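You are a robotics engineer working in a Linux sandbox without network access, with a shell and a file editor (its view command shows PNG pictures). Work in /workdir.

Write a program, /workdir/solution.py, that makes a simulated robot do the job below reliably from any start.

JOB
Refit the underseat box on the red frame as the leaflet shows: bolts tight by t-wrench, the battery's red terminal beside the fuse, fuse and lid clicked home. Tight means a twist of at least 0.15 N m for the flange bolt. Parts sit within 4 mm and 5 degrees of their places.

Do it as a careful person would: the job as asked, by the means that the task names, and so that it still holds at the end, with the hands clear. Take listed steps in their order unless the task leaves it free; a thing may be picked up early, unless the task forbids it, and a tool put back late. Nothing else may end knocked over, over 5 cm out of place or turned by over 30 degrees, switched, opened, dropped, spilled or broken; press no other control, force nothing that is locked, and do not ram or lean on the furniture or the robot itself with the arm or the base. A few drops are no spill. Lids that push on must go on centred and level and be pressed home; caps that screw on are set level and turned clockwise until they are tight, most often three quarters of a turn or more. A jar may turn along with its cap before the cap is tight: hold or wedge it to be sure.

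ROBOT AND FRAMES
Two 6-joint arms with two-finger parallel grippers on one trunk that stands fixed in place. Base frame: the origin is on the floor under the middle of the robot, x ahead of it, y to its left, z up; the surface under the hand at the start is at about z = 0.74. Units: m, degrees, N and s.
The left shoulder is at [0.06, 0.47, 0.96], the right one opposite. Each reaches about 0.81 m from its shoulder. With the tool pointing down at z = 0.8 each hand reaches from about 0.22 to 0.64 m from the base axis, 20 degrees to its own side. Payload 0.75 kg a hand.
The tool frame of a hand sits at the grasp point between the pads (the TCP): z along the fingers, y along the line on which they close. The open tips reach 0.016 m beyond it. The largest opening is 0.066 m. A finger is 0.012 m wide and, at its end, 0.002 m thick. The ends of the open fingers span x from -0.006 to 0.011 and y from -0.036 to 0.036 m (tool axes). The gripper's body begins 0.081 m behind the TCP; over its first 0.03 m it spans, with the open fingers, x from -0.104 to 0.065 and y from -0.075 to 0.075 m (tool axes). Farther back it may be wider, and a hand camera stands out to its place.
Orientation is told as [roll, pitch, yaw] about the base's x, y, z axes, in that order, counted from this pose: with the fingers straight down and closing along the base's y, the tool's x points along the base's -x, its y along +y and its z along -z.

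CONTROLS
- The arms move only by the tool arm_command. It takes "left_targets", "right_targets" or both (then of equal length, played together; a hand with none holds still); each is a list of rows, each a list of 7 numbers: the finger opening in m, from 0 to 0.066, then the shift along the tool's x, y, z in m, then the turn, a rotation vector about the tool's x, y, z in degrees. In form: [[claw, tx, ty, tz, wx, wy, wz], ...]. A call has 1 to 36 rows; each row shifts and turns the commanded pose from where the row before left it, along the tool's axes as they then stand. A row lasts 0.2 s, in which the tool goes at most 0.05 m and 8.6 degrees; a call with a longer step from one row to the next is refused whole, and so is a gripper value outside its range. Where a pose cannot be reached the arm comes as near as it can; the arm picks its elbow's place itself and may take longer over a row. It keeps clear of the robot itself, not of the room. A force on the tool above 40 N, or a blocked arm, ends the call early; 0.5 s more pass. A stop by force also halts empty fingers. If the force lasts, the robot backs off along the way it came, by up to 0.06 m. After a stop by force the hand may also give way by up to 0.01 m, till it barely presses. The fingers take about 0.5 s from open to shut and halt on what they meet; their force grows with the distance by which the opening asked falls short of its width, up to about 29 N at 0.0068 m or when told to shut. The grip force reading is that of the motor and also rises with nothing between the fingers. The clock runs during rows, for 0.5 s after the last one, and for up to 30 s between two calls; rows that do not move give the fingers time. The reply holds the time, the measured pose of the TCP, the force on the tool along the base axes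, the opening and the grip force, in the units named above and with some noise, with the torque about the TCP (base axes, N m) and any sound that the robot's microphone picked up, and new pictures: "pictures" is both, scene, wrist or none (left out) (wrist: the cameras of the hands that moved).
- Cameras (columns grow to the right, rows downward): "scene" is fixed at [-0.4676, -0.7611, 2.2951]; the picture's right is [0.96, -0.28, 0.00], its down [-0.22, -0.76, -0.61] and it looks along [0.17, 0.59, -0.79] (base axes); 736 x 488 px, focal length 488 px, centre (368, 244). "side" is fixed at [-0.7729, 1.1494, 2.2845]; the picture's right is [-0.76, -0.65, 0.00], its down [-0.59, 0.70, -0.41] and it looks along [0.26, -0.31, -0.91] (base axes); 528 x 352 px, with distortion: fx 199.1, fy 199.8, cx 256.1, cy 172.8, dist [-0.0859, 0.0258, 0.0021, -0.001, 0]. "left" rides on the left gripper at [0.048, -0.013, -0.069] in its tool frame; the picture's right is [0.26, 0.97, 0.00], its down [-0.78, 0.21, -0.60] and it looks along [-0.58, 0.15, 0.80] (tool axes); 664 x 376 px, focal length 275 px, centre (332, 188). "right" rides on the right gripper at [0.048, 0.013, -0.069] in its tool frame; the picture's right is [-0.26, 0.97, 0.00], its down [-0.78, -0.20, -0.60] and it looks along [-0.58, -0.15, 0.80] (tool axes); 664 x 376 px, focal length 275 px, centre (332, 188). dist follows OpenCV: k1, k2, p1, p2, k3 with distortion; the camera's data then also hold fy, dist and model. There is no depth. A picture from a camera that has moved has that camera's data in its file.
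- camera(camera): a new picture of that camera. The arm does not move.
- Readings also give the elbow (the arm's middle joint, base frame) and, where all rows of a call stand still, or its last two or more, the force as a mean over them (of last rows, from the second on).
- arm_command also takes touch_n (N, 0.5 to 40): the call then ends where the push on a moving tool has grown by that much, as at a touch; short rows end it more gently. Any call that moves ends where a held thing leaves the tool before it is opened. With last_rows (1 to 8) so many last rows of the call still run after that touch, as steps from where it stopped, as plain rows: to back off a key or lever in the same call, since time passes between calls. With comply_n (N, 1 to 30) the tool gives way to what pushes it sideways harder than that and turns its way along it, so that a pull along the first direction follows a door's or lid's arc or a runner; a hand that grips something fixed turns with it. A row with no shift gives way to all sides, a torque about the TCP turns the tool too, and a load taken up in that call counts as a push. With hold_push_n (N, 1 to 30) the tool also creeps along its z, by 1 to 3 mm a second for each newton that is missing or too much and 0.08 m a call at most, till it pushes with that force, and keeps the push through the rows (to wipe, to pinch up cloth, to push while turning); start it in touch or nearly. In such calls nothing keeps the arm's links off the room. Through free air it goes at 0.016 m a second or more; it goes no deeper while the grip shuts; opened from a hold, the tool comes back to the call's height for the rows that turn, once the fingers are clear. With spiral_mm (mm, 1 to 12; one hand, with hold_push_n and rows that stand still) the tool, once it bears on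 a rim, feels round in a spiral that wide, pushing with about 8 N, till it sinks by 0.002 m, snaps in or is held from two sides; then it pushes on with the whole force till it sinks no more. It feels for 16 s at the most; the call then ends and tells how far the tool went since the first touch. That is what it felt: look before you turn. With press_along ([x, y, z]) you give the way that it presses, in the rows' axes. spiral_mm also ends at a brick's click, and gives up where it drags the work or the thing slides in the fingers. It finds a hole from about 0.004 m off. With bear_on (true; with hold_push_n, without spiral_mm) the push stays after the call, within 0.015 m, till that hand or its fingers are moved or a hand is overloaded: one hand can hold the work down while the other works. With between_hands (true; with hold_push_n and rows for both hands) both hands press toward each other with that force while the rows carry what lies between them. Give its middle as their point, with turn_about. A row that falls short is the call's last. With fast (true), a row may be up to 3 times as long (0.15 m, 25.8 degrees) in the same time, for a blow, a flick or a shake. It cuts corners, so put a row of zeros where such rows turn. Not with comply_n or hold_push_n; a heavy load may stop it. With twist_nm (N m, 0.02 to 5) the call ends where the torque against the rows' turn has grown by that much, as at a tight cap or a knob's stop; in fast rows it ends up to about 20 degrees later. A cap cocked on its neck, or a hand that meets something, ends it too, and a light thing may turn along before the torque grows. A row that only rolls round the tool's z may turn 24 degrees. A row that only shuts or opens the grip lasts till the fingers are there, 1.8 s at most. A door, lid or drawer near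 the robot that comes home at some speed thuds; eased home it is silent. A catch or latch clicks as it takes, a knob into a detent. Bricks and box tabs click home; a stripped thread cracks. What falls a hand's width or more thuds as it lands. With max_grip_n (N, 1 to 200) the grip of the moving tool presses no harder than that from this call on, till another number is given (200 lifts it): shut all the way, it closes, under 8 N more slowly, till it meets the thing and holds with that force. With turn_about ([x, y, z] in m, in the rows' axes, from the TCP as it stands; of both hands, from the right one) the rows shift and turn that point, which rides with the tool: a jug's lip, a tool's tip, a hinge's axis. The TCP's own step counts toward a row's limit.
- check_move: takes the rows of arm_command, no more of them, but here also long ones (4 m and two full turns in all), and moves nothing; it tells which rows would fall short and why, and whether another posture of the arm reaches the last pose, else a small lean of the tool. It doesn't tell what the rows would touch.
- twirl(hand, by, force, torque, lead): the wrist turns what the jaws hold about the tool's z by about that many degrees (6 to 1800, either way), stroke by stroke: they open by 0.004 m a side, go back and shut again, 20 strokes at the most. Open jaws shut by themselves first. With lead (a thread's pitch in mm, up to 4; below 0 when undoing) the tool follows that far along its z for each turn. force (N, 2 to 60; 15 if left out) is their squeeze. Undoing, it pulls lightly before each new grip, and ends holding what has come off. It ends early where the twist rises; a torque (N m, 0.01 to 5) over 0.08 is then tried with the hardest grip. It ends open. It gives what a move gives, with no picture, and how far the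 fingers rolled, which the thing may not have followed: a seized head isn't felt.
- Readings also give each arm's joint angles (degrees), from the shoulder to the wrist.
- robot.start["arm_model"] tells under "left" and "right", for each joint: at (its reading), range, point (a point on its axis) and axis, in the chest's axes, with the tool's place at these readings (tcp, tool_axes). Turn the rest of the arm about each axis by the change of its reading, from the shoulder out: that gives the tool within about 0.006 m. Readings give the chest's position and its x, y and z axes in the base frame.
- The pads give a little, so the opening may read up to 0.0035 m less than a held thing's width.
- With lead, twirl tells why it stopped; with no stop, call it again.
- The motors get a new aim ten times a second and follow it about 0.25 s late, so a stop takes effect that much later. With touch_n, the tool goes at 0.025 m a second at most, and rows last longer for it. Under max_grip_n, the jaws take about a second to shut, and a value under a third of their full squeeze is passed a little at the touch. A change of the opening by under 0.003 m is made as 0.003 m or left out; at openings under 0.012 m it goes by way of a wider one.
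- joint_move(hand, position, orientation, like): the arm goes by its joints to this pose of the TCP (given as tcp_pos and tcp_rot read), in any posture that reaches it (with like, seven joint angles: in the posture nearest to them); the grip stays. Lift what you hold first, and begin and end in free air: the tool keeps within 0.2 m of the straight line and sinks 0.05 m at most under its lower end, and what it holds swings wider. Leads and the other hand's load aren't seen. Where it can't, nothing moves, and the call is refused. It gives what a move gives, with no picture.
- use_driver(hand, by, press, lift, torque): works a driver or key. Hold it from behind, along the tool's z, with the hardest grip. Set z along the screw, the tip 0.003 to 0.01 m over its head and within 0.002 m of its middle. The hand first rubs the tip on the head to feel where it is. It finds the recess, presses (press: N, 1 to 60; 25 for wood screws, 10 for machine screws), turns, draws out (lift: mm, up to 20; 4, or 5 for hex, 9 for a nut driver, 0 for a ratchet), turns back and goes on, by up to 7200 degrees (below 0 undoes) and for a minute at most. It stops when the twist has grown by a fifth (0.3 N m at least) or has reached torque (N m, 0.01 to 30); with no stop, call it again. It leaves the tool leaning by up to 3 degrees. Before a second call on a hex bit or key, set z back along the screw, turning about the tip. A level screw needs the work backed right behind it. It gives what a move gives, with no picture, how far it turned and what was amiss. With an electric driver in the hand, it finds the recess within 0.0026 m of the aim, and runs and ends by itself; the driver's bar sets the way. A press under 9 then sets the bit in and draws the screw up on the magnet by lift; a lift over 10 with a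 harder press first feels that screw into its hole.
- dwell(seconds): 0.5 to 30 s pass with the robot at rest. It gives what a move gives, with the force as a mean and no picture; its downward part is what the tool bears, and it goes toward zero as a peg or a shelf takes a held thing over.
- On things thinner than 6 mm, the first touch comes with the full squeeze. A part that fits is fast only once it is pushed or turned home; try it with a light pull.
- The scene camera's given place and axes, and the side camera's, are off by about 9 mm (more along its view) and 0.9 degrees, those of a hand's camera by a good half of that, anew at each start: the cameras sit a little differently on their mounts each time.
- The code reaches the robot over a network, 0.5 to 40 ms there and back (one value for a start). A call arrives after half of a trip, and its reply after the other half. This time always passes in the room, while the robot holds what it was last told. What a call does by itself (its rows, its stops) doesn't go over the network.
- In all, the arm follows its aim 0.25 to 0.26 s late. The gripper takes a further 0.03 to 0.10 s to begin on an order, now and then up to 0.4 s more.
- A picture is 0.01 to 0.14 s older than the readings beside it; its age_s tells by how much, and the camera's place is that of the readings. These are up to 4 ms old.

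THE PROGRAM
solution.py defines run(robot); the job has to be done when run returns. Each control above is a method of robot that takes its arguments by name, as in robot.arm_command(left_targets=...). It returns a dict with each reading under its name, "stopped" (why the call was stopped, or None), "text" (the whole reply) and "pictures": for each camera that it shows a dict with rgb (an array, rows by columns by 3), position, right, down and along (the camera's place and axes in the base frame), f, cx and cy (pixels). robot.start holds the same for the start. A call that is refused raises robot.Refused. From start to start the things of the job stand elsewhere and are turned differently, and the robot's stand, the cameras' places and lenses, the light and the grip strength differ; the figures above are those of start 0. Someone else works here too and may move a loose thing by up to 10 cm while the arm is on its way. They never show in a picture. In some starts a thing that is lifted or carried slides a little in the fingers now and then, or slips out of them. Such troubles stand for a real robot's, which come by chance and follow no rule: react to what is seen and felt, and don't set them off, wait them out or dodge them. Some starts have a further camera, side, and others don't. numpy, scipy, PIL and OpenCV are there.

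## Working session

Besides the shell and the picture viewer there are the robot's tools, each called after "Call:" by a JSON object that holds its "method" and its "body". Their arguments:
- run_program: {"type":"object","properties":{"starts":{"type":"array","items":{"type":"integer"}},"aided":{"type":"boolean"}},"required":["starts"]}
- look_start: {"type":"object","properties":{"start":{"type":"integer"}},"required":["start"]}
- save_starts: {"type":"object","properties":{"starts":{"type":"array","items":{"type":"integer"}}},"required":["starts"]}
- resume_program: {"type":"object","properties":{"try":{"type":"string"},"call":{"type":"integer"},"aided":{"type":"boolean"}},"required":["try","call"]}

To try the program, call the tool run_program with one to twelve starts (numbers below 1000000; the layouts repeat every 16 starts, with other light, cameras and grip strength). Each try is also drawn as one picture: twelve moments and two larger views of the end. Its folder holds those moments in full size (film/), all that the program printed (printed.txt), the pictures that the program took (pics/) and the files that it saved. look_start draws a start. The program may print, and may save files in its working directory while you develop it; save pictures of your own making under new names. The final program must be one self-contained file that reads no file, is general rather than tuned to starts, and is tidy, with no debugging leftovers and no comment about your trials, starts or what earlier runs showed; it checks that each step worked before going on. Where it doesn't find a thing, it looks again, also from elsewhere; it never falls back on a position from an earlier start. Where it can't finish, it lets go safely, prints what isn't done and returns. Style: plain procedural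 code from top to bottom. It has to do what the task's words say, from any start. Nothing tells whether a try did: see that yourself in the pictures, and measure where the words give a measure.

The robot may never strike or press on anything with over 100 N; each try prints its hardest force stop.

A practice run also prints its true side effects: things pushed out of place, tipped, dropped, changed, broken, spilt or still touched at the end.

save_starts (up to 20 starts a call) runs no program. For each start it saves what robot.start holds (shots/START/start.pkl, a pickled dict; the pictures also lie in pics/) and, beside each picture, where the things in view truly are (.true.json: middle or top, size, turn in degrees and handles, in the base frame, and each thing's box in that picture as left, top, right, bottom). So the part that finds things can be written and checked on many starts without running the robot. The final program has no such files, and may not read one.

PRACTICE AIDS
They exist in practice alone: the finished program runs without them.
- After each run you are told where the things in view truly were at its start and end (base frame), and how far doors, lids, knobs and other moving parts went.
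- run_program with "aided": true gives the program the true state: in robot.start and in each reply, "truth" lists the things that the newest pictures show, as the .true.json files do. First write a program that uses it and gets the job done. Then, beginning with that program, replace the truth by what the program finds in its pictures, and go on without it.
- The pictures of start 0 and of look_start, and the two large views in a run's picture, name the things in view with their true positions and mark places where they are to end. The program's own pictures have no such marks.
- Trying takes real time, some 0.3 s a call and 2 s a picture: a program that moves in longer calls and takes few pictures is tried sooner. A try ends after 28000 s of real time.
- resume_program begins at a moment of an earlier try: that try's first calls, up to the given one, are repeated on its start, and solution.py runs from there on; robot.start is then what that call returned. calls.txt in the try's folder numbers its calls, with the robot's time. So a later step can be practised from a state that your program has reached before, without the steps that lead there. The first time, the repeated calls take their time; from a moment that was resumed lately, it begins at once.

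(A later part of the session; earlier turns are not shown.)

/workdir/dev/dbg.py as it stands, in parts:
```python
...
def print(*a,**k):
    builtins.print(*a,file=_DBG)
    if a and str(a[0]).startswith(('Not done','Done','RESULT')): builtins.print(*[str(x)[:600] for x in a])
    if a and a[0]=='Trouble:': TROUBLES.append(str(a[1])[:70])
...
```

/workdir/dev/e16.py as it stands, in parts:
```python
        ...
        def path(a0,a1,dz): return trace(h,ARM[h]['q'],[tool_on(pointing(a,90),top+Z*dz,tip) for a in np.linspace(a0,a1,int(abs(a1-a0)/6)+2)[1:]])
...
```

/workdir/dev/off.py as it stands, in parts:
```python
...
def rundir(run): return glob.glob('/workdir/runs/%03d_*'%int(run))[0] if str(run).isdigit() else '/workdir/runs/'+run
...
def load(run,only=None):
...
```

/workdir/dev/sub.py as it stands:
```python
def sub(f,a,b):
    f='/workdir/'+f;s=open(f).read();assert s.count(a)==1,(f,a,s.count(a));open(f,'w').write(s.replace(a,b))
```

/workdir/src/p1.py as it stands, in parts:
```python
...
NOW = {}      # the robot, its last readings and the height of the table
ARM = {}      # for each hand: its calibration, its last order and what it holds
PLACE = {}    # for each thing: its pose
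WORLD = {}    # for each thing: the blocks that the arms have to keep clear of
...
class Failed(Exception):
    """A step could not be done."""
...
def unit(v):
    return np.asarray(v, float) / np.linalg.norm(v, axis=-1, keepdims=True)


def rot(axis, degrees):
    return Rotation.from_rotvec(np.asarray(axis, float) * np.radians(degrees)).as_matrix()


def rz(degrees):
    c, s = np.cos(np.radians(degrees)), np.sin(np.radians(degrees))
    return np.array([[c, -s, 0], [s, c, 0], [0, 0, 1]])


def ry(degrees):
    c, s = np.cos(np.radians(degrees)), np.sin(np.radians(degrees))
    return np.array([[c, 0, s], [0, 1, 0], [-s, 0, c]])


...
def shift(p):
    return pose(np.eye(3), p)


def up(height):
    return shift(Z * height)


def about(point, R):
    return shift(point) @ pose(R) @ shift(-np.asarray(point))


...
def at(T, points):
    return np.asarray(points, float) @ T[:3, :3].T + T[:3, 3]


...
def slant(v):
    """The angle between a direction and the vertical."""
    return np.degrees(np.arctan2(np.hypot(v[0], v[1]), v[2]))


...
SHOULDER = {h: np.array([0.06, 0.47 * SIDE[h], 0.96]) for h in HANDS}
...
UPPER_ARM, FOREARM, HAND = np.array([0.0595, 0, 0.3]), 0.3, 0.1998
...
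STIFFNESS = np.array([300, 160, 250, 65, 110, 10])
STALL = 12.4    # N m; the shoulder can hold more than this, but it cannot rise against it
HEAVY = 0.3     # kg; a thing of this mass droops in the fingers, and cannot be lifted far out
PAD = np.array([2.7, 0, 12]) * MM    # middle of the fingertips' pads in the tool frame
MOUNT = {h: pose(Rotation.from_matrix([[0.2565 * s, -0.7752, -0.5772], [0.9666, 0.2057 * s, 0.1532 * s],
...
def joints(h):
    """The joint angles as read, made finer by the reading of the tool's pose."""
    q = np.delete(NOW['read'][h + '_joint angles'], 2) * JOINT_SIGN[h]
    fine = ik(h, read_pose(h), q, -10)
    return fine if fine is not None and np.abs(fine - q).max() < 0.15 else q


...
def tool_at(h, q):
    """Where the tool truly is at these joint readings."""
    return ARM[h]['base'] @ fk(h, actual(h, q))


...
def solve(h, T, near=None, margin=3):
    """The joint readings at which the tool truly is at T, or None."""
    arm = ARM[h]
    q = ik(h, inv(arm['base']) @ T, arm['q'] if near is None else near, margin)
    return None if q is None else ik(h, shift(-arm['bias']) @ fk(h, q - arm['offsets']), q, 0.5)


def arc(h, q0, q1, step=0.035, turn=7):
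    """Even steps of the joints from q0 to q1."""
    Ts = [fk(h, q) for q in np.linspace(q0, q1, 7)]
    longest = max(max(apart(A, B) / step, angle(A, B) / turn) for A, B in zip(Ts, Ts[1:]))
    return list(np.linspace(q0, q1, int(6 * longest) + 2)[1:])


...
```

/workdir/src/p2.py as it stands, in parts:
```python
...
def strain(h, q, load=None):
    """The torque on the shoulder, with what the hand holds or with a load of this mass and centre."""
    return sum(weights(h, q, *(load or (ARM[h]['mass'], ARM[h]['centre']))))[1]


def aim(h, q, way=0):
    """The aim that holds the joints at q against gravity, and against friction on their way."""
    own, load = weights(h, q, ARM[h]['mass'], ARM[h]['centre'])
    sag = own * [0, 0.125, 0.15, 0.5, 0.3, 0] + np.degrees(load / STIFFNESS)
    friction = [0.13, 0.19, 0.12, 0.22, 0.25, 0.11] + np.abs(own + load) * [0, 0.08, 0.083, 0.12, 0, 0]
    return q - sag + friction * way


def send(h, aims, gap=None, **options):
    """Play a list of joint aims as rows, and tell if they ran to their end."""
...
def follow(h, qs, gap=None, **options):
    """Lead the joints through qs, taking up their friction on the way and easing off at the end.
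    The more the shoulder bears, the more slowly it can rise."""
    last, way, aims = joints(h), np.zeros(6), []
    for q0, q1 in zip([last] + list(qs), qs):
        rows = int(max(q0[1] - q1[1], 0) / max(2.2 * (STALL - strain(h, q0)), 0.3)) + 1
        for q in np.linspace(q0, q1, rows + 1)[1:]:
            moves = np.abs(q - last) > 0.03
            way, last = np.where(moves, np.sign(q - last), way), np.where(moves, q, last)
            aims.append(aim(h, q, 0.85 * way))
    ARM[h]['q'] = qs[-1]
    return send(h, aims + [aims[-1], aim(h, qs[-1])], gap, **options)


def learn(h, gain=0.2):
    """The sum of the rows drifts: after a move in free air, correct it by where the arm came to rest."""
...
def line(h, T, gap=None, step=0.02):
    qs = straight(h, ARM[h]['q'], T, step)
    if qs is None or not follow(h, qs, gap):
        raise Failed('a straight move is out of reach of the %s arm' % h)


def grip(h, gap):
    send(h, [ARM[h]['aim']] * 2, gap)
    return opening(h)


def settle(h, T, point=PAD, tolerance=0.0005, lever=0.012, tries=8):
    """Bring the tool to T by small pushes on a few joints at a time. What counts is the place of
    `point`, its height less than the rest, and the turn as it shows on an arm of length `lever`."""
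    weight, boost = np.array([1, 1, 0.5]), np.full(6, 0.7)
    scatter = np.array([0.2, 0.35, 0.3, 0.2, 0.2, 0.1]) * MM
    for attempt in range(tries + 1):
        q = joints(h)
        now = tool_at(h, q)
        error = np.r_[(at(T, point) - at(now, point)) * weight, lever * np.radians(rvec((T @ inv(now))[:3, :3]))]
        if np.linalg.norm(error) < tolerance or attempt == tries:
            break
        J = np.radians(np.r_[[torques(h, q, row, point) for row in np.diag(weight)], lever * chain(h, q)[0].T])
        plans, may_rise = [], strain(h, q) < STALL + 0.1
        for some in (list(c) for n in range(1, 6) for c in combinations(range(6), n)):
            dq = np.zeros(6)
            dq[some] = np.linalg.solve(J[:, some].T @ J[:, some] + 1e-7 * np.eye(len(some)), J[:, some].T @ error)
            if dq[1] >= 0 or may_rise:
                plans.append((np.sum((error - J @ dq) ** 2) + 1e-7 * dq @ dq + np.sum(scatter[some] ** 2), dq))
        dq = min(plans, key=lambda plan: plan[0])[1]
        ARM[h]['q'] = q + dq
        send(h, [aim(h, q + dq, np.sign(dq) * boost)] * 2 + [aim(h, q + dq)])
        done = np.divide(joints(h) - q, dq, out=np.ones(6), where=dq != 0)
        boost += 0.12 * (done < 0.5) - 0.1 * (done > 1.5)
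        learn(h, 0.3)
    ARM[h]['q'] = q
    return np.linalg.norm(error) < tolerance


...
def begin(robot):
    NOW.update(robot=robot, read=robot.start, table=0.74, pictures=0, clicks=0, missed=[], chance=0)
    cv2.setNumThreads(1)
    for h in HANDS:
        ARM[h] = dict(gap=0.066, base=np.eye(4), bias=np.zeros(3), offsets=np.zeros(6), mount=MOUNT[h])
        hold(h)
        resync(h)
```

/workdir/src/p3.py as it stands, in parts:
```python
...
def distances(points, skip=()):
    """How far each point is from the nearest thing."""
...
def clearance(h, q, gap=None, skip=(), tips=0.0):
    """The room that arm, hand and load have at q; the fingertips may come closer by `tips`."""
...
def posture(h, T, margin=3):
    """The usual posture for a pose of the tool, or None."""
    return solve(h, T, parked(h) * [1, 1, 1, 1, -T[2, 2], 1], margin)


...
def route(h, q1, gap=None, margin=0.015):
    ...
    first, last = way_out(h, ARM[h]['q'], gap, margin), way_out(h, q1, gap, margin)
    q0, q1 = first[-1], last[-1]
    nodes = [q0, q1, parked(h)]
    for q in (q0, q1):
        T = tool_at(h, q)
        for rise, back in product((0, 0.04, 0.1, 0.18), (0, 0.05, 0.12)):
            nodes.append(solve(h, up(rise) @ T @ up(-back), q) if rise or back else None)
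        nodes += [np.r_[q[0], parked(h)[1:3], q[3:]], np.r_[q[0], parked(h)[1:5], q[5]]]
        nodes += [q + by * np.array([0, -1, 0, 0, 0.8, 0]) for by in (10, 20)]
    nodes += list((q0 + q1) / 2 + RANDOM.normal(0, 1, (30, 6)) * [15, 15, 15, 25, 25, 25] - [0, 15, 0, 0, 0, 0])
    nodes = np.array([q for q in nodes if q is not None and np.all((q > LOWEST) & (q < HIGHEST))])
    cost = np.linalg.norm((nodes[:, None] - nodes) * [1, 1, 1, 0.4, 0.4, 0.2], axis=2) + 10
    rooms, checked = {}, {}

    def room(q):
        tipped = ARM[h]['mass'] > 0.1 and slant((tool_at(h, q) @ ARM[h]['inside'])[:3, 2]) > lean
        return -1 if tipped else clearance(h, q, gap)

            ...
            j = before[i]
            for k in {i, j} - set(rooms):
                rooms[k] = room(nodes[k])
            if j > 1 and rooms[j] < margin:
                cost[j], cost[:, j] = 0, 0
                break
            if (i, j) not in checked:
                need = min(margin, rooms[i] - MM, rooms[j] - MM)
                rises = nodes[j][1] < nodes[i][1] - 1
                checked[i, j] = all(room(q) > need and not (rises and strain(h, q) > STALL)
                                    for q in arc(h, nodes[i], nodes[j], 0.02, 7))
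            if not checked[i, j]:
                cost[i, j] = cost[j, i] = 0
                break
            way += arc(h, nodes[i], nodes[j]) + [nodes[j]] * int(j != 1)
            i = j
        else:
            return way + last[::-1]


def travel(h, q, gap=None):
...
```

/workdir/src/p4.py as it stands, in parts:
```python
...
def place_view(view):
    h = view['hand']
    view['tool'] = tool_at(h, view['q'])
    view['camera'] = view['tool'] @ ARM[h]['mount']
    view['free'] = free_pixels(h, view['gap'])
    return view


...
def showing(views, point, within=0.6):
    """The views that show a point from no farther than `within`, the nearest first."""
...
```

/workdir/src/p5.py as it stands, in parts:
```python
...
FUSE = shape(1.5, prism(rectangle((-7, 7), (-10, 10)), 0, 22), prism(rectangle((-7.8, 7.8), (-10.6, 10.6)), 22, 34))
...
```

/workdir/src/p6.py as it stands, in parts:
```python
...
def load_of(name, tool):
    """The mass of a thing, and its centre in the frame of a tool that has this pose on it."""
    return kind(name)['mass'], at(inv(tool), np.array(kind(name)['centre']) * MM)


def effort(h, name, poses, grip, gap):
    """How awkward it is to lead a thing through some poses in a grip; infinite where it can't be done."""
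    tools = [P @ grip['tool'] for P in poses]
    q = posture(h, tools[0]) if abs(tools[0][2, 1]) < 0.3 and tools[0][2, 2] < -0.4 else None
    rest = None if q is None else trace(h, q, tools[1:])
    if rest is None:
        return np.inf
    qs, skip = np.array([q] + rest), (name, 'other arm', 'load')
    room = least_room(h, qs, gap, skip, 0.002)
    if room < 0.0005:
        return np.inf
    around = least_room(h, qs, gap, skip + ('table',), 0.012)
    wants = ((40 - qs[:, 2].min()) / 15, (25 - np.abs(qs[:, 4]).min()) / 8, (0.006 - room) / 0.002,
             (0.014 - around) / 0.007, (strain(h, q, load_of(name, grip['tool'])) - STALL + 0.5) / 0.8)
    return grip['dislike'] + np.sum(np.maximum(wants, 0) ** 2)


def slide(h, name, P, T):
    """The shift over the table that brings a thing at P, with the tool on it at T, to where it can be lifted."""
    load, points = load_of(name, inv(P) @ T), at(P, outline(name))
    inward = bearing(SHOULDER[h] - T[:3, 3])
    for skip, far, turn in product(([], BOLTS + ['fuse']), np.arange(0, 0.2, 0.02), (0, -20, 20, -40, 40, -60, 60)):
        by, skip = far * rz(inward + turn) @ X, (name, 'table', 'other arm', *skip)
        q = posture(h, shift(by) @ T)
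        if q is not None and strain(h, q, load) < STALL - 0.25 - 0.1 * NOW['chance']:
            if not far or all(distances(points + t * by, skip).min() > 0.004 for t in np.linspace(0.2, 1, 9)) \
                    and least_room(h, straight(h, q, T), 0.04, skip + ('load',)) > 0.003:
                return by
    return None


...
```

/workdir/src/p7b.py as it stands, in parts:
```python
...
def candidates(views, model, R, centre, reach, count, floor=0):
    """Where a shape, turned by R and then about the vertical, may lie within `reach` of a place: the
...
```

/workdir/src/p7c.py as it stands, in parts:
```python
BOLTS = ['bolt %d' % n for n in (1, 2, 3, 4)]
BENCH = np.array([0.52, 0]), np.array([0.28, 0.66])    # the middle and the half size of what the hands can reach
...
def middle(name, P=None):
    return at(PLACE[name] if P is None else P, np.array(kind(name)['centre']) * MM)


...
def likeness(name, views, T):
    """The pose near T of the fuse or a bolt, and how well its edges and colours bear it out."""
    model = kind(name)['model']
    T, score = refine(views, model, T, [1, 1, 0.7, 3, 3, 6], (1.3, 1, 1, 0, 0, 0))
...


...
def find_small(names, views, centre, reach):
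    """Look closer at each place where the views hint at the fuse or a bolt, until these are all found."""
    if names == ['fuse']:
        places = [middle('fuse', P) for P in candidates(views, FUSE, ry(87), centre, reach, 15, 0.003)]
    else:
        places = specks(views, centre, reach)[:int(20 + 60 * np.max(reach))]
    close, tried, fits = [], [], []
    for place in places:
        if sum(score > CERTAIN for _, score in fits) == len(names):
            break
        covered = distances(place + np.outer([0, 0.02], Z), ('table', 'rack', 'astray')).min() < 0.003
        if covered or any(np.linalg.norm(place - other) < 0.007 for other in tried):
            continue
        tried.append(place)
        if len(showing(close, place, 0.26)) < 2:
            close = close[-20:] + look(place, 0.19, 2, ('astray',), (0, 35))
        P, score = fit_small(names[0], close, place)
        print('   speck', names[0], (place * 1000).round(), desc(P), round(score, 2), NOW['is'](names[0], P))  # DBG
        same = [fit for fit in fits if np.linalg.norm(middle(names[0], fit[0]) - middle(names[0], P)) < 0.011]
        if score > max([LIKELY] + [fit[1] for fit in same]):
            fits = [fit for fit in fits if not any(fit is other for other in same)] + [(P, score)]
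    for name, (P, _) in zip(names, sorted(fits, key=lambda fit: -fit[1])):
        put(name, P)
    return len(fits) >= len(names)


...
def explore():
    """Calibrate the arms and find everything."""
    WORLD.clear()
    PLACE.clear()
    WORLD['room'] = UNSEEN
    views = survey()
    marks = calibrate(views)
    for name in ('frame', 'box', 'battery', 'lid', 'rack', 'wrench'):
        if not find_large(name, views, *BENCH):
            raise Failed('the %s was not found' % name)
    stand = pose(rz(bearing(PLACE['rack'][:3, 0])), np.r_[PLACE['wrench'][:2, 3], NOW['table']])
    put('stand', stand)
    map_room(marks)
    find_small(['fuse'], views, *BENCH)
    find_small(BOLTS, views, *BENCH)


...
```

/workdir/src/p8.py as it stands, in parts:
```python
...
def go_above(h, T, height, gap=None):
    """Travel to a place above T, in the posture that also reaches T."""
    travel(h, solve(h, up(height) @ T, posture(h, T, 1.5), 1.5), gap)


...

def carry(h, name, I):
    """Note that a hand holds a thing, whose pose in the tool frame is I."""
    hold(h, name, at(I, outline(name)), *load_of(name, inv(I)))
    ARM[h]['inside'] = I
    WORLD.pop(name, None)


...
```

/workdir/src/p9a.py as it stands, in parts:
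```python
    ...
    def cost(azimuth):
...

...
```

```bash
cd /workdir && export OMP_NUM_THREADS=1; ls runs | grep -E "^(052|059|037|036|039)" | tr '\n' ' '; cat > tmp/g2.py <<'E'
import sys;sys.path.insert(0,'/workdir/dev')
from off import *
TRUE={0:(.307,.223),1:(.472,.202),2:(.352,.134),3:(.497,.318),4:(.352,-.098),5:(.381,.125),6:(.501,.393),7:(.424,.314),8:(.419,.27),9:(.465,.394),10:(.405,.282),11:(.307,.36),12:(.693,.316),13:(.518,.188),14:(.318,.099),15:(.285,.104)}
for run in sys.argv[1].split(','):
    s=int(run.split('start')[1])%16
    V,L=load(run);ck=pickle.load(open(rundir(run)+'/ck_01.pkl','rb'));WORLD.clear();WORLD.update(ck['world']);PLACE.update(ck['place'])
    for n in BOLTS+['fuse']: WORLD.pop(n,None)
    V=V[:40];k=next(i for i in range(21,41) if i==len(V) or V[i]['hand']!=V[i-1]['hand'] or i==40);V=[place_view(v) for v in V[:k]]
    t0=time.process_time()
    for floor in (0.003,0.01):
        C=candidates(V,FUSE,ry(87),*BENCH,40,floor)
        t1=time.process_time()
        rows=[]
        for i,P in enumerate(C):
            c=middle('fuse',P)
            if distances(c+np.outer([0,0.02],Z),('table','rack')).min()<0.003: continue
            T,sc=likeness('fuse',showing(V,c)[:3],P)
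            rows.append((round(sc,2),i,np.linalg.norm(c[:2]-TRUE[s])<0.012))
        rows.sort(reverse=True)
        print(run,len(V),floor,'true',[(r,x[0],x[1]) for r,x in enumerate(rows) if x[2]],'others',[float(x[0]) for x in rows if not x[2]][:4],'cpu %.1f %.1f'%(t1-t0,time.process_time()-t1));t0=time.process_time()
E
(python tmp/g2.py 059_start13,059_start1,059_start2,059_start4 & python tmp/g2.py 059_start7,059_start5,059_start8,059_start9,052_start6; wait) 2>&1 | sed 's/np.float64//g'
```

```text
036_start1 036_start10 036_start11 036_start12 036_start2 036_start3 036_start4 036_start5 036_start6 036_start7 036_start8 036_start9 037_start0 037_start13 037_start14 037_start15 037_start17 037_start18 037_start19 037_start20 039_start1 039_start11 039_start13 039_start14 039_start18 039_start4 039_start7 039_start9 052_start1 052_start2 052_start3 052_start4 052_start5 052_start6 052_start7 052_start8 059_start1 059_start13 059_start2 059_start4 059_start5 059_start7 059_start8 059_start9 059_start13 40 0.003 true [] others [0.34, 0.31, 0.3, 0.23] cpu 4.1 2.0
059_start13 40 0.01 true [(0, (0.4), 0), (8, (0.23), 1), (10, (0.21), 2), (12, (0.2), 3)] others [0.34, 0.27, 0.26, 0.24] cpu 4.2 1.9
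059_start1 40 0.003 true [(1, (0.37), 0), (17, (0.14), 2), (25, (0.09), 1)] others [0.37, 0.27, 0.27, 0.24] cpu 4.2 2.4
059_start1 40 0.01 true [(19, (0.11), 0), (26, (0.05), 1), (27, (0.03), 12), (28, (0.03), 9)] others [0.34, 0.33, 0.26, 0.24] cpu 4.3 2.0
059_start2 40 0.003 true [(0, (0.66), 0), (1, (0.38), 2)] others [0.3, 0.28, 0.27, 0.26] cpu 4.1 2.4
059_start2 40 0.01 true [] others [0.32, 0.31, 0.28, 0.21] cpu 4.1 2.1
059_start4 40 0.003 true [(0, (0.55), 0), (9, (0.22), 2)] others [0.35, 0.35, 0.31, 0.26] cpu 4.3 2.3
059_start4 40 0.01 true [] others [0.35, 0.33, 0.29, 0.25] cpu 4.1 1.5
059_start7 40 0.003 true [(0, (0.38), 0), (6, (0.23), 1)] others [0.27, 0.25, 0.24, 0.23] cpu 4.2 2.3
059_start7 40 0.01 true [(0, (0.41), 1), (13, (0.22), 0)] others [0.34, 0.33, 0.28, 0.27] cpu 4.2 2.1
059_start5 40 0.003 true [(0, (0.61), 0), (10, (0.24), 3), (14, (0.22), 2)] others [0.32, 0.29, 0.28, 0.28] cpu 4.2 2.4
059_start5 40 0.01 true [(0, (0.48), 18), (13, (0.2), 20)] others [0.3, 0.24, 0.23, 0.23] cpu 4.2 2.5
059_start8 40 0.003 true [(0, (0.64), 0), (1, (0.28), 1)] others [0.26, 0.24, 0.22, 0.21] cpu 4.1 1.9
059_start8 40 0.01 true [(0, (0.61), 5)] others [0.35, 0.29, 0.27, 0.24] cpu 4.1 2.0
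059_start9 40 0.003 true [(0, (0.57), 0), (1, (0.32), 1)] others [0.26, 0.25, 0.24, 0.23] cpu 4.4 2.1
059_start9 40 0.01 true [(0, (0.52), 2), (1, (0.5), 0)] others [0.33, 0.3, 0.29, 0.23] cpu 4.1 2.1
052_start6 40 0.003 true [(0, (0.64), 0)] others [0.36, 0.35, 0.26, 0.25] cpu 4.1 1.6
052_start6 40 0.01 true [(0, (0.56), 0)] others [0.3, 0.23, 0.22, 0.2] cpu 4.2 1.5
```

```bash
cd /workdir && export OMP_NUM_THREADS=1; cp -r src tmp/bak/src_0850; cat > tmp/ed.py <<'E'
exec(open('/workdir/dev/sub.py').read())
sub('src/p1.py','''STALL = 12.4    # N m; the shoulder can hold more than this, but it cannot rise against it
HEAVY = 0.3     # kg; a thing of this mass droops in the fingers, and cannot be lifted far out
''','''STALL = 12.2    # N m; the shoulder can hold more than this, but it cannot rise against it
HEAVY = 0.3     # kg; a thing of this mass droops in the fingers, and cannot be lifted far out
''')
sub('src/p2.py','''def aim(h, q, way=0):''','''def may_rise(h, q):
    return ARM[h]['mass'] < HEAVY or strain(h, q) < NOW['limit']


def tipped(h, T, degrees):
    """The tool's pose T with the wrist tipped toward the shoulder about the foot of what the hand holds."""
    outward = unit((at(T, -HAND * Z) - SHOULDER[h]) * [1, 1, 0])
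    return about(at(T, ARM[h]['inside'][:3, 3]), rot(np.cross(outward, Z), degrees)) @ T


def spared(h, q0, q1):
    """The joints q1, with the load tipped a little if the shoulder would have to rise from q0 but cannot."""
    if q1[1] > q0[1] - 0.1 or may_rise(h, q0):
        return q1
    for degrees in np.arange(0, 6, 0.1):
        q = solve(h, tipped(h, tool_at(h, q1), -degrees), q1, 0.5)
        if q is not None and q[1] >= q0[1]:
            return q
    raise Failed('the %s shoulder cannot lift its load' % h)


def aim(h, q, way=0):''')
sub('src/p2.py','''    last, way, aims = joints(h), np.zeros(6), []
    for q0, q1 in zip([last] + list(qs), qs):
        rows = int(max(q0[1] - q1[1], 0) / max(2.2 * (STALL - strain(h, q0)), 0.3)) + 1
        for q in np.linspace(q0, q1, rows + 1)[1:]:
            moves = np.abs(q - last) > 0.03
            way, last = np.where(moves, np.sign(q - last), way), np.where(moves, q, last)
            aims.append(aim(h, q, 0.85 * way))
    ARM[h]['q'] = qs[-1]
    return send(h, aims + [aims[-1], aim(h, qs[-1])], gap, **options)
''','''    last, way, aims = joints(h), np.zeros(6), []
    q = last
    for target in qs:
        target = spared(h, q, target)
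        rows = int(max(q[1] - target[1], 0) / max(1.8 * (STALL - strain(h, q)), 0.25)) + 1
        for q in np.linspace(q, target, rows + 1)[1:]:
            moves = np.abs(q - last) > [0.03, 0.03 if may_rise(h, q) else 0.11, 0.03, 0.03, 0.03, 0.03]
            way, last = np.where(moves, np.sign(q - last), way), np.where(moves, q, last)
            aims.append(aim(h, q, 0.85 * way))
    ARM[h]['q'] = q
    return send(h, aims + [aims[-1], aim(h, q)], gap, **options)
''')
sub('src/p2.py','''        plans, may_rise = [], strain(h, q) < STALL + 0.1
''','''        plans, free = [], may_rise(h, q)
''')
sub('src/p2.py','dq[1] >= 0 or may_rise:','dq[1] >= 0 or free:')
sub('src/p2.py',"missed=[], chance=0)","missed=[], chance=0, limit=STALL)")
sub('src/p3.py','''        tipped = ARM[h]['mass'] > 0.1 and slant((tool_at(h, q) @ ARM[h]['inside'])[:3, 2]) > lean
        return -1 if tipped else clearance(h, q, gap)''','''        askew = ARM[h]['mass'] > 0.1 and slant((tool_at(h, q) @ ARM[h]['inside'])[:3, 2]) > lean
        return -1 if askew else clearance(h, q, gap)''')
sub('src/p3.py','''                rises = nodes[j][1] < nodes[i][1] - 1
                checked[i, j] = all(room(q) > need and not (rises and strain(h, q) > STALL)
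                                    for q in arc(h, nodes[i], nodes[j], 0.02, 7))''','''                sinks = nodes[j][1] > nodes[i][1] - 0.5
                checked[i, j] = all(room(q) > need and (sinks or may_rise(h, q))
                                    for q in [nodes[i]] + arc(h, nodes[i], nodes[j], 0.02, 7))''')
sub('src/p3.py','''                cost[i, j] = cost[j, i] = 0
''','''                cost[j, i] = 0
''')
sub('src/p3.py','''        nodes += [q + by * np.array([0, -1, 0, 0, 0.8, 0]) for by in (10, 20)]''','''        nodes += [q + by * np.array([0, -1, bend, 0, 0.8 - bend, 0]) for by, bend in ((10, 0), (20, 0), (20, 1), (35, 1))]''')
sub('src/p6.py','''(strain(h, q, load_of(name, grip['tool'])) - STALL + 0.5) / 0.8)''','''(strain(h, q, load_of(name, grip['tool'])) - STALL + 0.7) / 0.8)''')
sub('src/p6.py','''    for skip, far, turn in product(([], BOLTS + ['fuse']), np.arange(0, 0.2, 0.02), (0, -20, 20, -40, 40, -60, 60)):
        by, skip = far * rz(inward + turn) @ X, (name, 'table', 'other arm', *skip)
        q = posture(h, shift(by) @ T)
        if q is not None and strain(h, q, load) < STALL - 0.25 - 0.1 * NOW['chance']:''','''    for (spare, skip), far, turn in product(((0.8, []), (0.45, []), (0.6, BOLTS + ['fuse']), (0.2, [])),
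                                            np.arange(0, 0.22, 0.015), (0, -20, 20, -40, 40, -60, 60)):
        by, skip = far * rz(inward + turn) @ X, (name, 'table', 'other arm', *skip)
        q = posture(h, shift(by) @ T)
        if q is not None and (load[0] < HEAVY or strain(h, q, load) < STALL - spare):''')
sub('src/p8.py','''    travel(h, solve(h, up(height) @ T, posture(h, T, 1.5), 1.5), gap)
''','''    q = posture(h, T, 1.5)
    travel(h, solve(h, up(height) @ (T if q is None or may_rise(h, q) else tipped(h, T, 5)), q, 1.5), gap)
''')
sub('src/p8.py','''    """Travel to a place above T, in the posture that also reaches T."""''','''    """Travel to a place above T, in the posture that also reaches T. A load that cannot be lifted there
    arrives tipped, so that the shoulder only has to sink from there on."""''')
sub('src/p8.py','''    carry(h, name, I)
    line(h, up(K['rise']) @ T, step=0.008)
''','''    carry(h, name, I)
    NOW['limit'] = np.clip(strain(h, joints(h)) + 0.3, STALL - 0.55, STALL + 0.1)
    line(h, up(K['rise']) @ T, step=0.008)
''')
sub('src/p7c.py','''        places = [middle('fuse', P) for P in candidates(views, FUSE, ry(87), centre, reach, 15, 0.003)]
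''','''        poses = [P for R, floor in ((ry(87), 0.003), (ry(87), 0.01), (np.eye(3), 0))
                 for P in candidates(views, FUSE, R, centre, reach, 20, floor)]
        poses.sort(key=lambda P: -likeness('fuse', showing(views, middle('fuse', P))[:3], P)[1])
        places = [middle('fuse', P) for P in poses[:15]]
''')
sub('src/p7c.py','''    find_small(['fuse'], views, *BENCH)
    find_small(BOLTS, views, *BENCH)
''','''    if not all([find_small(names, views, *BENCH) for names in (['fuse'], BOLTS)]) and NOW['chance'] < 2:
        raise Failed('the fuse or a bolt was not found')
''')
E
python tmp/ed.py; grep -n "cost\[j\], cost" -B12 -A16 src/p3.py | head -50
```

```text
124-
125-    lean = 25 + (slant((goal(h) @ ARM[h]['inside'])[:3, 2]) if ARM[h]['thing'] else 0)
126-    while True:
127-        length, before = dijkstra(sparse.csr_matrix(cost), indices=1, return_predecessors=True)
128-        if np.isinf(length[0]):
129-            return None
130-        i, way = 0, first[1:]
131-        while i != 1:
132-            j = before[i]
133-            for k in {i, j} - set(rooms):
134-                rooms[k] = room(nodes[k])
135-            if j > 1 and rooms[j] < margin:
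136:                cost[j], cost[:, j] = 0, 0
137-                break
138-            if (i, j) not in checked:
139-                need = min(margin, rooms[i] - MM, rooms[j] - MM)
140-                sinks = nodes[j][1] > nodes[i][1] - 0.5
141-                checked[i, j] = all(room(q) > need and (sinks or may_rise(h, q))
142-                                    for q in [nodes[i]] + arc(h, nodes[i], nodes[j], 0.02, 7))
143-            if not checked[i, j]:
144-                cost[j, i] = 0
145-                break
146-            way += arc(h, nodes[i], nodes[j]) + [nodes[j]] * int(j != 1)
147-            i = j
148-        else:
149-            return way + last[::-1]
150-
151-
152-def travel(h, q, gap=None):
```

```bash
cd /workdir && export OMP_NUM_THREADS=1; awk '/== step 7/,0' runs/052_start6/debug.txt | cut -c1-200 | head -70; for s in 1 3; do echo START $s; grep -B22 "wrench does not go in" runs/052_start$s/debug.txt | grep -v settle | cut -c1-200; done
```

```text
== step 7 tightening bolt 1 call 461 t 916.4 cpu 143 pics 151 07:35:51
   wrench [450.2 490.1 747.9] tilt 0.2 az 9.3 yaw -0.4 0.39 | TRUE off [ 5.5  0.1 -0.1] yaw 0 tilt 0
   stand [449.9 490.3 740. ] tilt 0.0 az 0.0 yaw -0.4
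   wrench [450.5 491.  748. ] tilt 0.1 az -65.4 yaw -0.1 0.54 | TRUE off [5.6 0.8 0. ] yaw 0 tilt 0
   settle True 2 [0.1 0.1 1. ] [ 0.  -0.1 -0.1]
   sweep -108.34912836224078 41.650871637759224
   wrench [498.3 180.7 898.4] tilt 1.5 az 150.0 yaw 11.5 0.39 | TRUE off [ 3.4 -0.2 -0.7] yaw 12 tilt 1
   watch [-0.4  0.2 -0. ] 0.22 [np.float64(0.198)]
   wrench [499.3 181.7 898.8] tilt 2.7 az 171.0 yaw 11.5 0.49 | TRUE off [ 2.4  0.3 -1.3] yaw 12 tilt 1
   settle True 3 [0.1 0.3 0.6] [-0.3  0.2 -0. ]
   enter 0 0 [0.8 0.4 0.5] tilt 0.1 az -76.1 yaw 0.0 | TRUE off [ 2.1  0.  -1.5] yaw 36 tilt 2
   wrench [497.8 181.8 869.4] tilt 0.3 az -29.6 yaw 35.3 0.51 | TRUE off [ 2.1 -0.4 -1.6] yaw 36 tilt 0
   wrench [498.5 182.  870.3] tilt 0.2 az 10.5 yaw 103.5 0.47 | TRUE off [ 3.8  0.  -0.7] yaw -75 tilt 0
   stroke 0 112 114 0.0078
   wrench [498.4 182.2 870.5] tilt 0.4 az -58.1 yaw 171.7 0.52 | TRUE off [ 3.7 -0.3  0.5] yaw 172 tilt 0
   stroke 1 112 114 0.0067
   wrench [498.7 181.9 869.4] tilt 0.2 az 48.2 yaw -118.5 0.48 | TRUE off [ 3.8  0.1 -0.6] yaw 61 tilt 0
   stroke 2 110 114 0.0067
   wrench [498.8 181.7 869. ] tilt 0.2 az -3.9 yaw -52.3 0.49 | TRUE off [ 4.1 -0.3 -1. ] yaw -52 tilt 0
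   stroke 3 114 114 0.0064
   wrench [498.6 181.6 868.7] tilt 0.3 az 33.2 yaw 15.4 0.51 | TRUE off [ 3.9 -0.2 -0.3] yaw -165 tilt 0
   stroke 4 112 114 0.0064
   wrench [498.7 181.5 869.5] tilt 0.3 az -44.3 yaw 81.6 0.49 | TRUE off [ 4.  -0.8  0.5] yaw 82 tilt 0
   stroke 5 114 114 0.0064
   wrench [499.3 181.6 870.3] tilt 0.5 az -96.4 yaw 149.1 0.47 | TRUE off [ 4.2 -1.1  1.3] yaw -31 tilt 0
   stroke 6 112 114 0.0067
   wrench [498.5 181.7 868. ] tilt 0.4 az 45.9 yaw -139.2 0.53 | TRUE off [3.9 0.  0. ] yaw -139 tilt 0
   stroke 7 108 114 0.0067
   wrench [499.1 181.9 871. ] tilt 0.9 az -75.8 yaw -74.0 0.5 | TRUE off [ 4.4 -1.4  3. ] yaw 107 tilt 0
   stroke 8 115 114 0.0081
   wrench [498.9 182.3 870.7] tilt 1.0 az -73.2 yaw -0.4 0.5 | TRUE off [ 4.3 -1.1  2.7] yaw -1 tilt 0
   stroke 9 106 114 0.0064
   wrench [498.9 181.8 870. ] tilt 1.0 az -74.4 yaw 66.0 0.47 | TRUE off [ 4.3 -1.5  2. ] yaw -113 tilt 0
   stroke 10 114 114 0.0067
   wrench [499.2 181.6 868.8] tilt 0.5 az -87.1 yaw 134.9 0.45 | TRUE off [ 4.3 -1.2  1.8] yaw 135 tilt 0
   stroke 11 111 114 0.0067
   wrench [498.9 182.4 869.7] tilt 1.0 az -77.0 yaw -151.2 0.49 | TRUE off [ 4.2 -1.   2.7] yaw 30 tilt 0
   stroke 12 106 114 0.0064
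   wrench [499.3 181.5 870.1] tilt 1.8 az -86.5 yaw -81.3 0.49 | TRUE off [ 4.5 -2.2  3.1] yaw -83 tilt 1
   stroke 13 110 114 0.0067
   wrench [498.9 181.7 869. ] tilt 0.9 az -65.6 yaw -14.8 0.48 | TRUE off [ 4.4 -1.5  3. ] yaw 165 tilt 0
   stroke 14 114 114 0.0064
   wrench [499.3 181.6 870.9] tilt 1.5 az -78.6 yaw 52.1 0.52 | TRUE off [ 4.7 -2.5  4.9] yaw 53 tilt 0
   stroke 15 113 114 0.0064
   wrench [498.9 181.9 868.7] tilt 0.9 az -76.3 yaw 118.6 0.45 | TRUE off [ 4.3 -1.4  2.7] yaw -61 tilt 0
   stroke 16 114 114 0.0087
   wrench [498.7 181.8 870.5] tilt 2.0 az -70.8 yaw 97.2 0.37 | TRUE off [ 4.7 -2.9  4.4] yaw -109 tilt 0
   stroke 17 21 114 0.005
   settle True 3 [-0.1 -0.1  1.2] [-0.1 -0.1 -0.1]
   wrench [496.8 184.4 894.7] tilt 0.3 az 11.3 yaw -119.6 0.1 | TRUE off [ 2.2  2.5 28.7] yaw -109 tilt 0
   watch [0.1 0.3 0. ] 0.1 [np.float64(0.186)]
   wrench [496.5 184.4 894.4] tilt 1.0 az 0.0 yaw -119.6 0.16 | TRUE off [ 2.9  2.4 28.4] yaw -109 tilt 0
   settle False 6 [ 4.9 -2.7 12.6] [-1.3 -1.9 -0.3]
   enter 0 0 [-1.5  3.9 10.1] tilt 1.5 az -76.0 yaw 0.1 | TRUE off [23.5 -5.3 15. ] yaw -81 tilt 12
   wrench [491.8 180.4 876. ] tilt 2.0 az 140.5 yaw -138.1 0.11 | TRUE off [13.5 -3.7 16. ] yaw -81 tilt 11
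   settle False 6 [-3.   1.9 -6.9] [1.  1.3 0.5]
   enter -0.6 0 [ 2.  -1.6 -3.8] tilt 0.7 az 99.3 yaw -0.3 | TRUE off [16.7 -5.4 14.2] yaw -81 tilt 17
   wrench [498.8 182.  865. ] tilt 1.6 az 154.1 yaw -90.0 0.19 | TRUE off [16.8 -3.  17.9] yaw -81 tilt 17
   settle True 2 [ 0.4  0.2 -0.9] [-0.   0.4  0. ]
   wrench [498.9 182.2 896.6] tilt 2.4 az -50.0 yaw -93.8 0.13 | none
   watch [-1.7  0.8 -0.2] 0.15 [np.float64(0.185)]
   wrench [502.1 181.4 898.8] tilt 2.0 az -32.8 yaw -93.7 0.13 | none
   settle False 6 [ 1.   1.8 -0. ] [-0.5  0.4  0.4]
   enter 0 0 [0.5 2.5 5. ] tilt 1.9 az -163.5 yaw 0.4 | TRUE off [29.1 -0.4  4.8] yaw -2 tilt 29
   wrench [492.4 179.5 873.5] tilt 2.9 az -67.8 yaw -85.9 0.12 | TRUE off [22.9 -8.2  8.4] yaw -2 tilt 29
   settle False 6 [-1.4 -2.  -0.2] [ 0.4  0.  -0.5]
   enter -0.6 0 [-5.   0.3 -4.1] tilt 0.7 az 18.6 yaw 0.5 | TRUE off [27.8  1.6 -4.2] yaw -2 tilt 29
   wrench [497.9 180.8 864.7] tilt 2.3 az -148.9 yaw -91.2 0.22 | TRUE off [24.  -4.9 -0.3] yaw -2 tilt 29
   settle False 3 [ 0.8  2.2 -2.2] [0.1 0.1 0. ]
 ['traced', 'tighten', 'lift_wrench', 'grasp_shaft']
START 1
   enter -2.0 -0.0 [-0.3  1.2 10.3] tilt 1.5 az 0.8 yaw -0.1 | TRUE off [-1.4 -1.1  0.2] yaw 36 tilt 2
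   wrench [ 627.7 -283.5  876. ] tilt 0.6 az 134.6 yaw -165.6 0.46 | TRUE off [-1.9 -0.9 -1.1] yaw 36 tilt 3
   enter -1.2469796037174672 -1.5636629649360596 [-1.3  3.   9.8] tilt 1.1 az 2.7 yaw -0.3 | TRUE off [-1.5 -1.5 -0.4] yaw 36 tilt 2
   wrench [ 628.3 -285.6  875.5] tilt 0.8 az -6.8 yaw -165.5 0.45 | TRUE off [-2.6 -0.8 -1.5] yaw 36 tilt 4
   enter 0.4450418679126287 -1.9498558243636472 [-3.5  2.6  8.3] tilt 1.4 az 24.9 yaw -0.2 | TRUE off [-2.4 -1.3 -1.9] yaw 36 tilt 2
   wrench [ 630.5 -284.3  876.3] tilt 0.9 az 47.3 yaw -165.4 0.46 | TRUE off [-2.6 -1.3 -1.7] yaw 36 tilt 3
   enter 1.801937735804838 -0.8677674782351165 [-5.6  0.4  8.6] tilt 1.4 az -15.8 yaw 0.2 | TRUE off [-2.5 -1.3 -1.5] yaw 36 tilt 2
   wrench [ 632.7 -282.6  876.9] tilt 1.3 az 14.9 yaw -165.3 0.46 | TRUE off [-0.4 -1.1 -1.1] yaw 36 tilt 4
   enter 1.8019377358048383 0.867767478235116 [-4.7 -2.   9. ] tilt 1.3 az -7.3 yaw 0.0 | TRUE off [-0.7 -0.5 -1.1] yaw 36 tilt 1
   wrench [ 631.6 -281.   876.3] tilt 0.2 az -174.3 yaw -165.5 0.46 | TRUE off [-1.7 -1.  -0.7] yaw 36 tilt 3
   enter 0.4450418679126292 1.9498558243636472 [-3.1 -2.5  9.2] tilt 1.3 az -9.1 yaw 0.0 | TRUE off [-1.4 -1.3 -0.9] yaw 36 tilt 2
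   wrench [ 629.9 -280.   874.8] tilt 0.7 az 40.1 yaw -165.3 0.45 | TRUE off [-1.4 -0.3 -1.2] yaw 36 tilt 3
   enter -1.2469796037174667 1.5636629649360598 [-0.7 -2.5  8.6] tilt 1.2 az 0.1 yaw 0.2 | TRUE off [-0.6 -0.2 -1.5] yaw 36 tilt 2
   wrench [ 629.  -281.4  880. ] tilt 1.0 az -173.4 yaw -165.6 0.44 | TRUE off [-1.5 -1.6 -1. ] yaw 36 tilt 2
 ['traced', 'tighten', 'engage', 'enter']
Trouble: the wrench does not go in
--
Trouble: the left arm was stopped in row 5 (left hand): the force on the tool passed its limit at 40 N (the readings are from after the stop); the commanded pose is now the measured one
   put down battery [328.4  -4.2 740. ] tilt 0.0 az 0.0 yaw 0.0
   [1402 arm_command] stopped in row 7 (left hand): the force on the tool passed its limit at 40 N (the readings are from after the stop); the commanded pose is now the measured one
Trouble: the left arm was stopped in row 7 (left hand): the force on the tool passed its limit at 40 N (the readings are from after the stop); the commanded pose is now the measured one
== step -1 end call 1403 t 2600.0 cpu 190 pics 368 07:48:25
   put down battery [328.4  -4.2 740. ] tilt 0.0 az 0.0 yaw 0.0
   [1404 arm_command] stopped in row 5 (left hand): the force on the tool passed its limit at 40 N (the readings are from after the stop); the commanded pose is now the measured one
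 ['traced', 'recover', 'put_down', 'go_above', 'travel', 'follow', 'send']
Trouble: the left arm was stopped in row 5 (left hand): the force on the tool passed its limit at 40 N (the readings are from after the stop); the commanded pose is now the measured one
   put down battery [328.4  -4.2 740. ] tilt 0.0 az 0.0 yaw 0.0
   [1406 arm_command] stopped in row 3 (left hand): the force on the tool passed its limit at 40 N (the readings are from after the stop); the commanded pose is now the measured one
Trouble: the left arm was stopped in row 3 (left hand): the force on the tool passed its limit at 40 N (the readings are from after the stop); the commanded pose is now the measured one
   put down battery [328.4  -4.2 740. ] tilt 0.0 az 0.0 yaw 0.0
   [1408 arm_command] stopped in row 3 (left hand): the force on the tool passed its limit at 40 N (the readings are from after the stop); the commanded pose is now the measured one
Trouble: the left arm was stopped in row 3 (left hand): the force on the tool passed its limit at 40 N (the readings are from after the stop); the commanded pose is now the measured one
   put down battery [328.4  -4.2 740. ] tilt 0.0 az 0.0 yaw 0.0
   [1410 arm_command] stopped in row 3 (left hand): the force on the tool passed its limit at 40 N (the readings are from after the stop); the commanded pose is now the measured one
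Trouble: the left arm was stopped in row 3 (left hand): the force on the tool passed its limit at 40 N (the readings are from after the stop); the commanded pose is now the measured one
   put down battery [328.4  -4.2 740. ] tilt 0.0 az 0.0 yaw 0.0
   [1412 arm_command] stopped in row 7 (left hand): the force on the tool passed its limit at 40 N (the readings are from after the stop); the commanded pose is now the measured one
Trouble: the left arm was stopped in row 7 (left hand): the force on the tool passed its limit at 40 N (the readings are from after the stop); the commanded pose is now the measured one
Not done: the battery, the fuse, the lid
RESULT t 2611.6 cpu 192 calls 1413 pics 368 troubles ['the wrench does not go in', 'the left arm was stopped in row 2 (left hand): the force on the tool p', 'the left arm was stopped in row 4 (left ha
START 3
   enter -2.0 -0.0 [0.  2.6 6.9] tilt 2.1 az -67.0 yaw 0.3 | TRUE off [-0.1 -0.1 -1.1] yaw -168 tilt 3
   wrench [539.9 232.1 883.1] tilt 0.5 az -32.1 yaw 169.2 0.3 | TRUE off [-0.5  0.7 -0.9] yaw -169 tilt 1
   enter -1.2469796037174672 -1.5636629649360596 [-1.2  2.1  7. ] tilt 2.1 az -60.3 yaw 0.4 | TRUE off [-1.1  0.9 -1. ] yaw -168 tilt 3
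   wrench [541.9 229.8 880.9] tilt 0.4 az 5.9 yaw 169.2 0.3 | TRUE off [-0.6 -0.1 -3.1] yaw -169 tilt 1
   enter 0.4450418679126287 -1.9498558243636472 [-3.3  5.2  5.2] tilt 2.3 az -69.2 yaw 0.4 | TRUE off [-0.2  1.  -2.8] yaw -168 tilt 3
   wrench [544.3 231.2 881.1] tilt 0.9 az -58.1 yaw 169.3 0.3 | TRUE off [-0.   1.1 -1.9] yaw -169 tilt 1
   enter 1.801937735804838 -0.8677674782351165 [-5.9  2.4  7.1] tilt 1.9 az -59.7 yaw 0.3 | TRUE off [-0.5  0.5 -0.9] yaw -168 tilt 2
   wrench [545.9 232.5 881.8] tilt 0.5 az -47.8 yaw 169.7 0.3 | TRUE off [-0.6  1.  -1.2] yaw -168 tilt 0
   enter 1.8019377358048383 0.867767478235116 [-4.9 -0.2  6.5] tilt 1.7 az -56.7 yaw 0.3 | TRUE off [ 0.  -0.1 -1.5] yaw -168 tilt 2
   wrench [544.1 231.8 881.7] tilt 1.1 az -4.1 yaw 169.4 0.3 | TRUE off [-1.4  0.7 -0.3] yaw -169 tilt 1
   enter 0.4450418679126292 1.9498558243636472 [-3.7 -2.8  7.2] tilt 1.7 az -41.2 yaw 0.5 | TRUE off [-0.3  0.4 -0.7] yaw -168 tilt 2
   wrench [543.9 235.2 880.9] tilt 0.7 az -39.4 yaw 169.3 0.3 | TRUE off [-0.3  0.5 -1.1] yaw -169 tilt 0
   enter -1.2469796037174667 1.5636629649360598 [-1.7 -0.7  6.2] tilt 2.1 az -58.9 yaw 0.3 | TRUE off [ 0.8  0.6 -0.8] yaw -169 tilt 2
   wrench [543.5 236.  880.6] tilt 0.5 az -116.0 yaw 169.6 0.32 | TRUE off [ 0.1  1.3 -1.4] yaw -171 tilt 1
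 ['traced', 'tighten', 'engage', 'enter']
Trouble: the wrench does not go in
--
   hold fuse [ 0.2 -0.2  0.9] tilt 0.7 az 174.1 yaw -0.8 0.34 0.0207 tilt 1 | TRUE off [-0.3  0.   0.9] yaw 89 tilt 2
   enter -0.5500000000000002 0.9526279441628825 [-1.3 -0.5 12.5] tilt 0.4 az 49.4 yaw -0.0 | TRUE off [-0.1  0.3  1. ] yaw 90 tilt 2
   hold fuse [-0.  -0.   0.8] tilt 0.1 az -132.9 yaw -0.3 0.31 0.0207 tilt 1 | TRUE off [-0.8 -0.2  2.2] yaw 89 tilt 2
   enter 1.1 -1.3471114790620887e-16 [-0.3  0.1  5.7] tilt 0.4 az 32.5 yaw -0.1 | TRUE off [-0.7  0.3  2.2] yaw 90 tilt 2
   [1534 arm_command] heard: snap
   press 4 [442.8 121.3 817.8] tilt 0.2 az 34.3 yaw 89.9 [-8.3, 7.2, 15.2] [-0.1, -0.11, 0.01]
== step 14 the lid call 1537 t 2863.1 cpu 189 pics 396 07:50:46
   box [493.9  50.6 753.9] tilt 0.3 az -13.5 yaw -90.1 0.42 | none
   see lid [574.1 446.3 740.2] tilt 0.2 az 144.8 yaw -97.2 0.39 | TRUE off [-0.9  0.4  0.2] yaw -97 tilt 0
   pre lid left [574.1 425.2 763.2] tilt 179.8 az -35.2 yaw 172.8 [-0.5  0.8 -0.3] 0.4 | TRUE off [-1.4  1.2 -0.1] yaw -97 tilt 0
   hold lid [-0.3  0.3 -0.1] tilt 0.7 az -58.0 yaw -0.5 0.43 0.0109 tilt 1 | TRUE off [-0.8  0.6 -0.8] yaw -97 tilt 0
   hold lid [-0.3  0.6 -0.4] tilt 1.1 az 88.5 yaw 1.2 0.38 0.0109 tilt 1 | TRUE off [-0.   0.7 -1.2] yaw -89 tilt 1
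   press 4 [494.9 158.5 854.4] tilt 0.1 az 31.0 yaw -90.1 [-1.1, 1.6, 10.5] [0.13, 0.02, 0.01]
   [1569 arm_command] heard: snap
   press 8 [495.6 158.2 853.4] tilt 0.1 az 154.9 yaw -90.0 [8.8, -5.4, 17.1] [0.15, 0.37, -0.05]
== step -1 end call 1571 t 2919.2 cpu 194 pics 404 07:51:12
Done.
RESULT t 2925.7 cpu 194 calls 1574 pics 404 troubles ['the wrench does not go in', 'the left arm was stopped in row 5 (left hand): the force on the tool p', 'the left arm was stopped in row 3 (left ha
```

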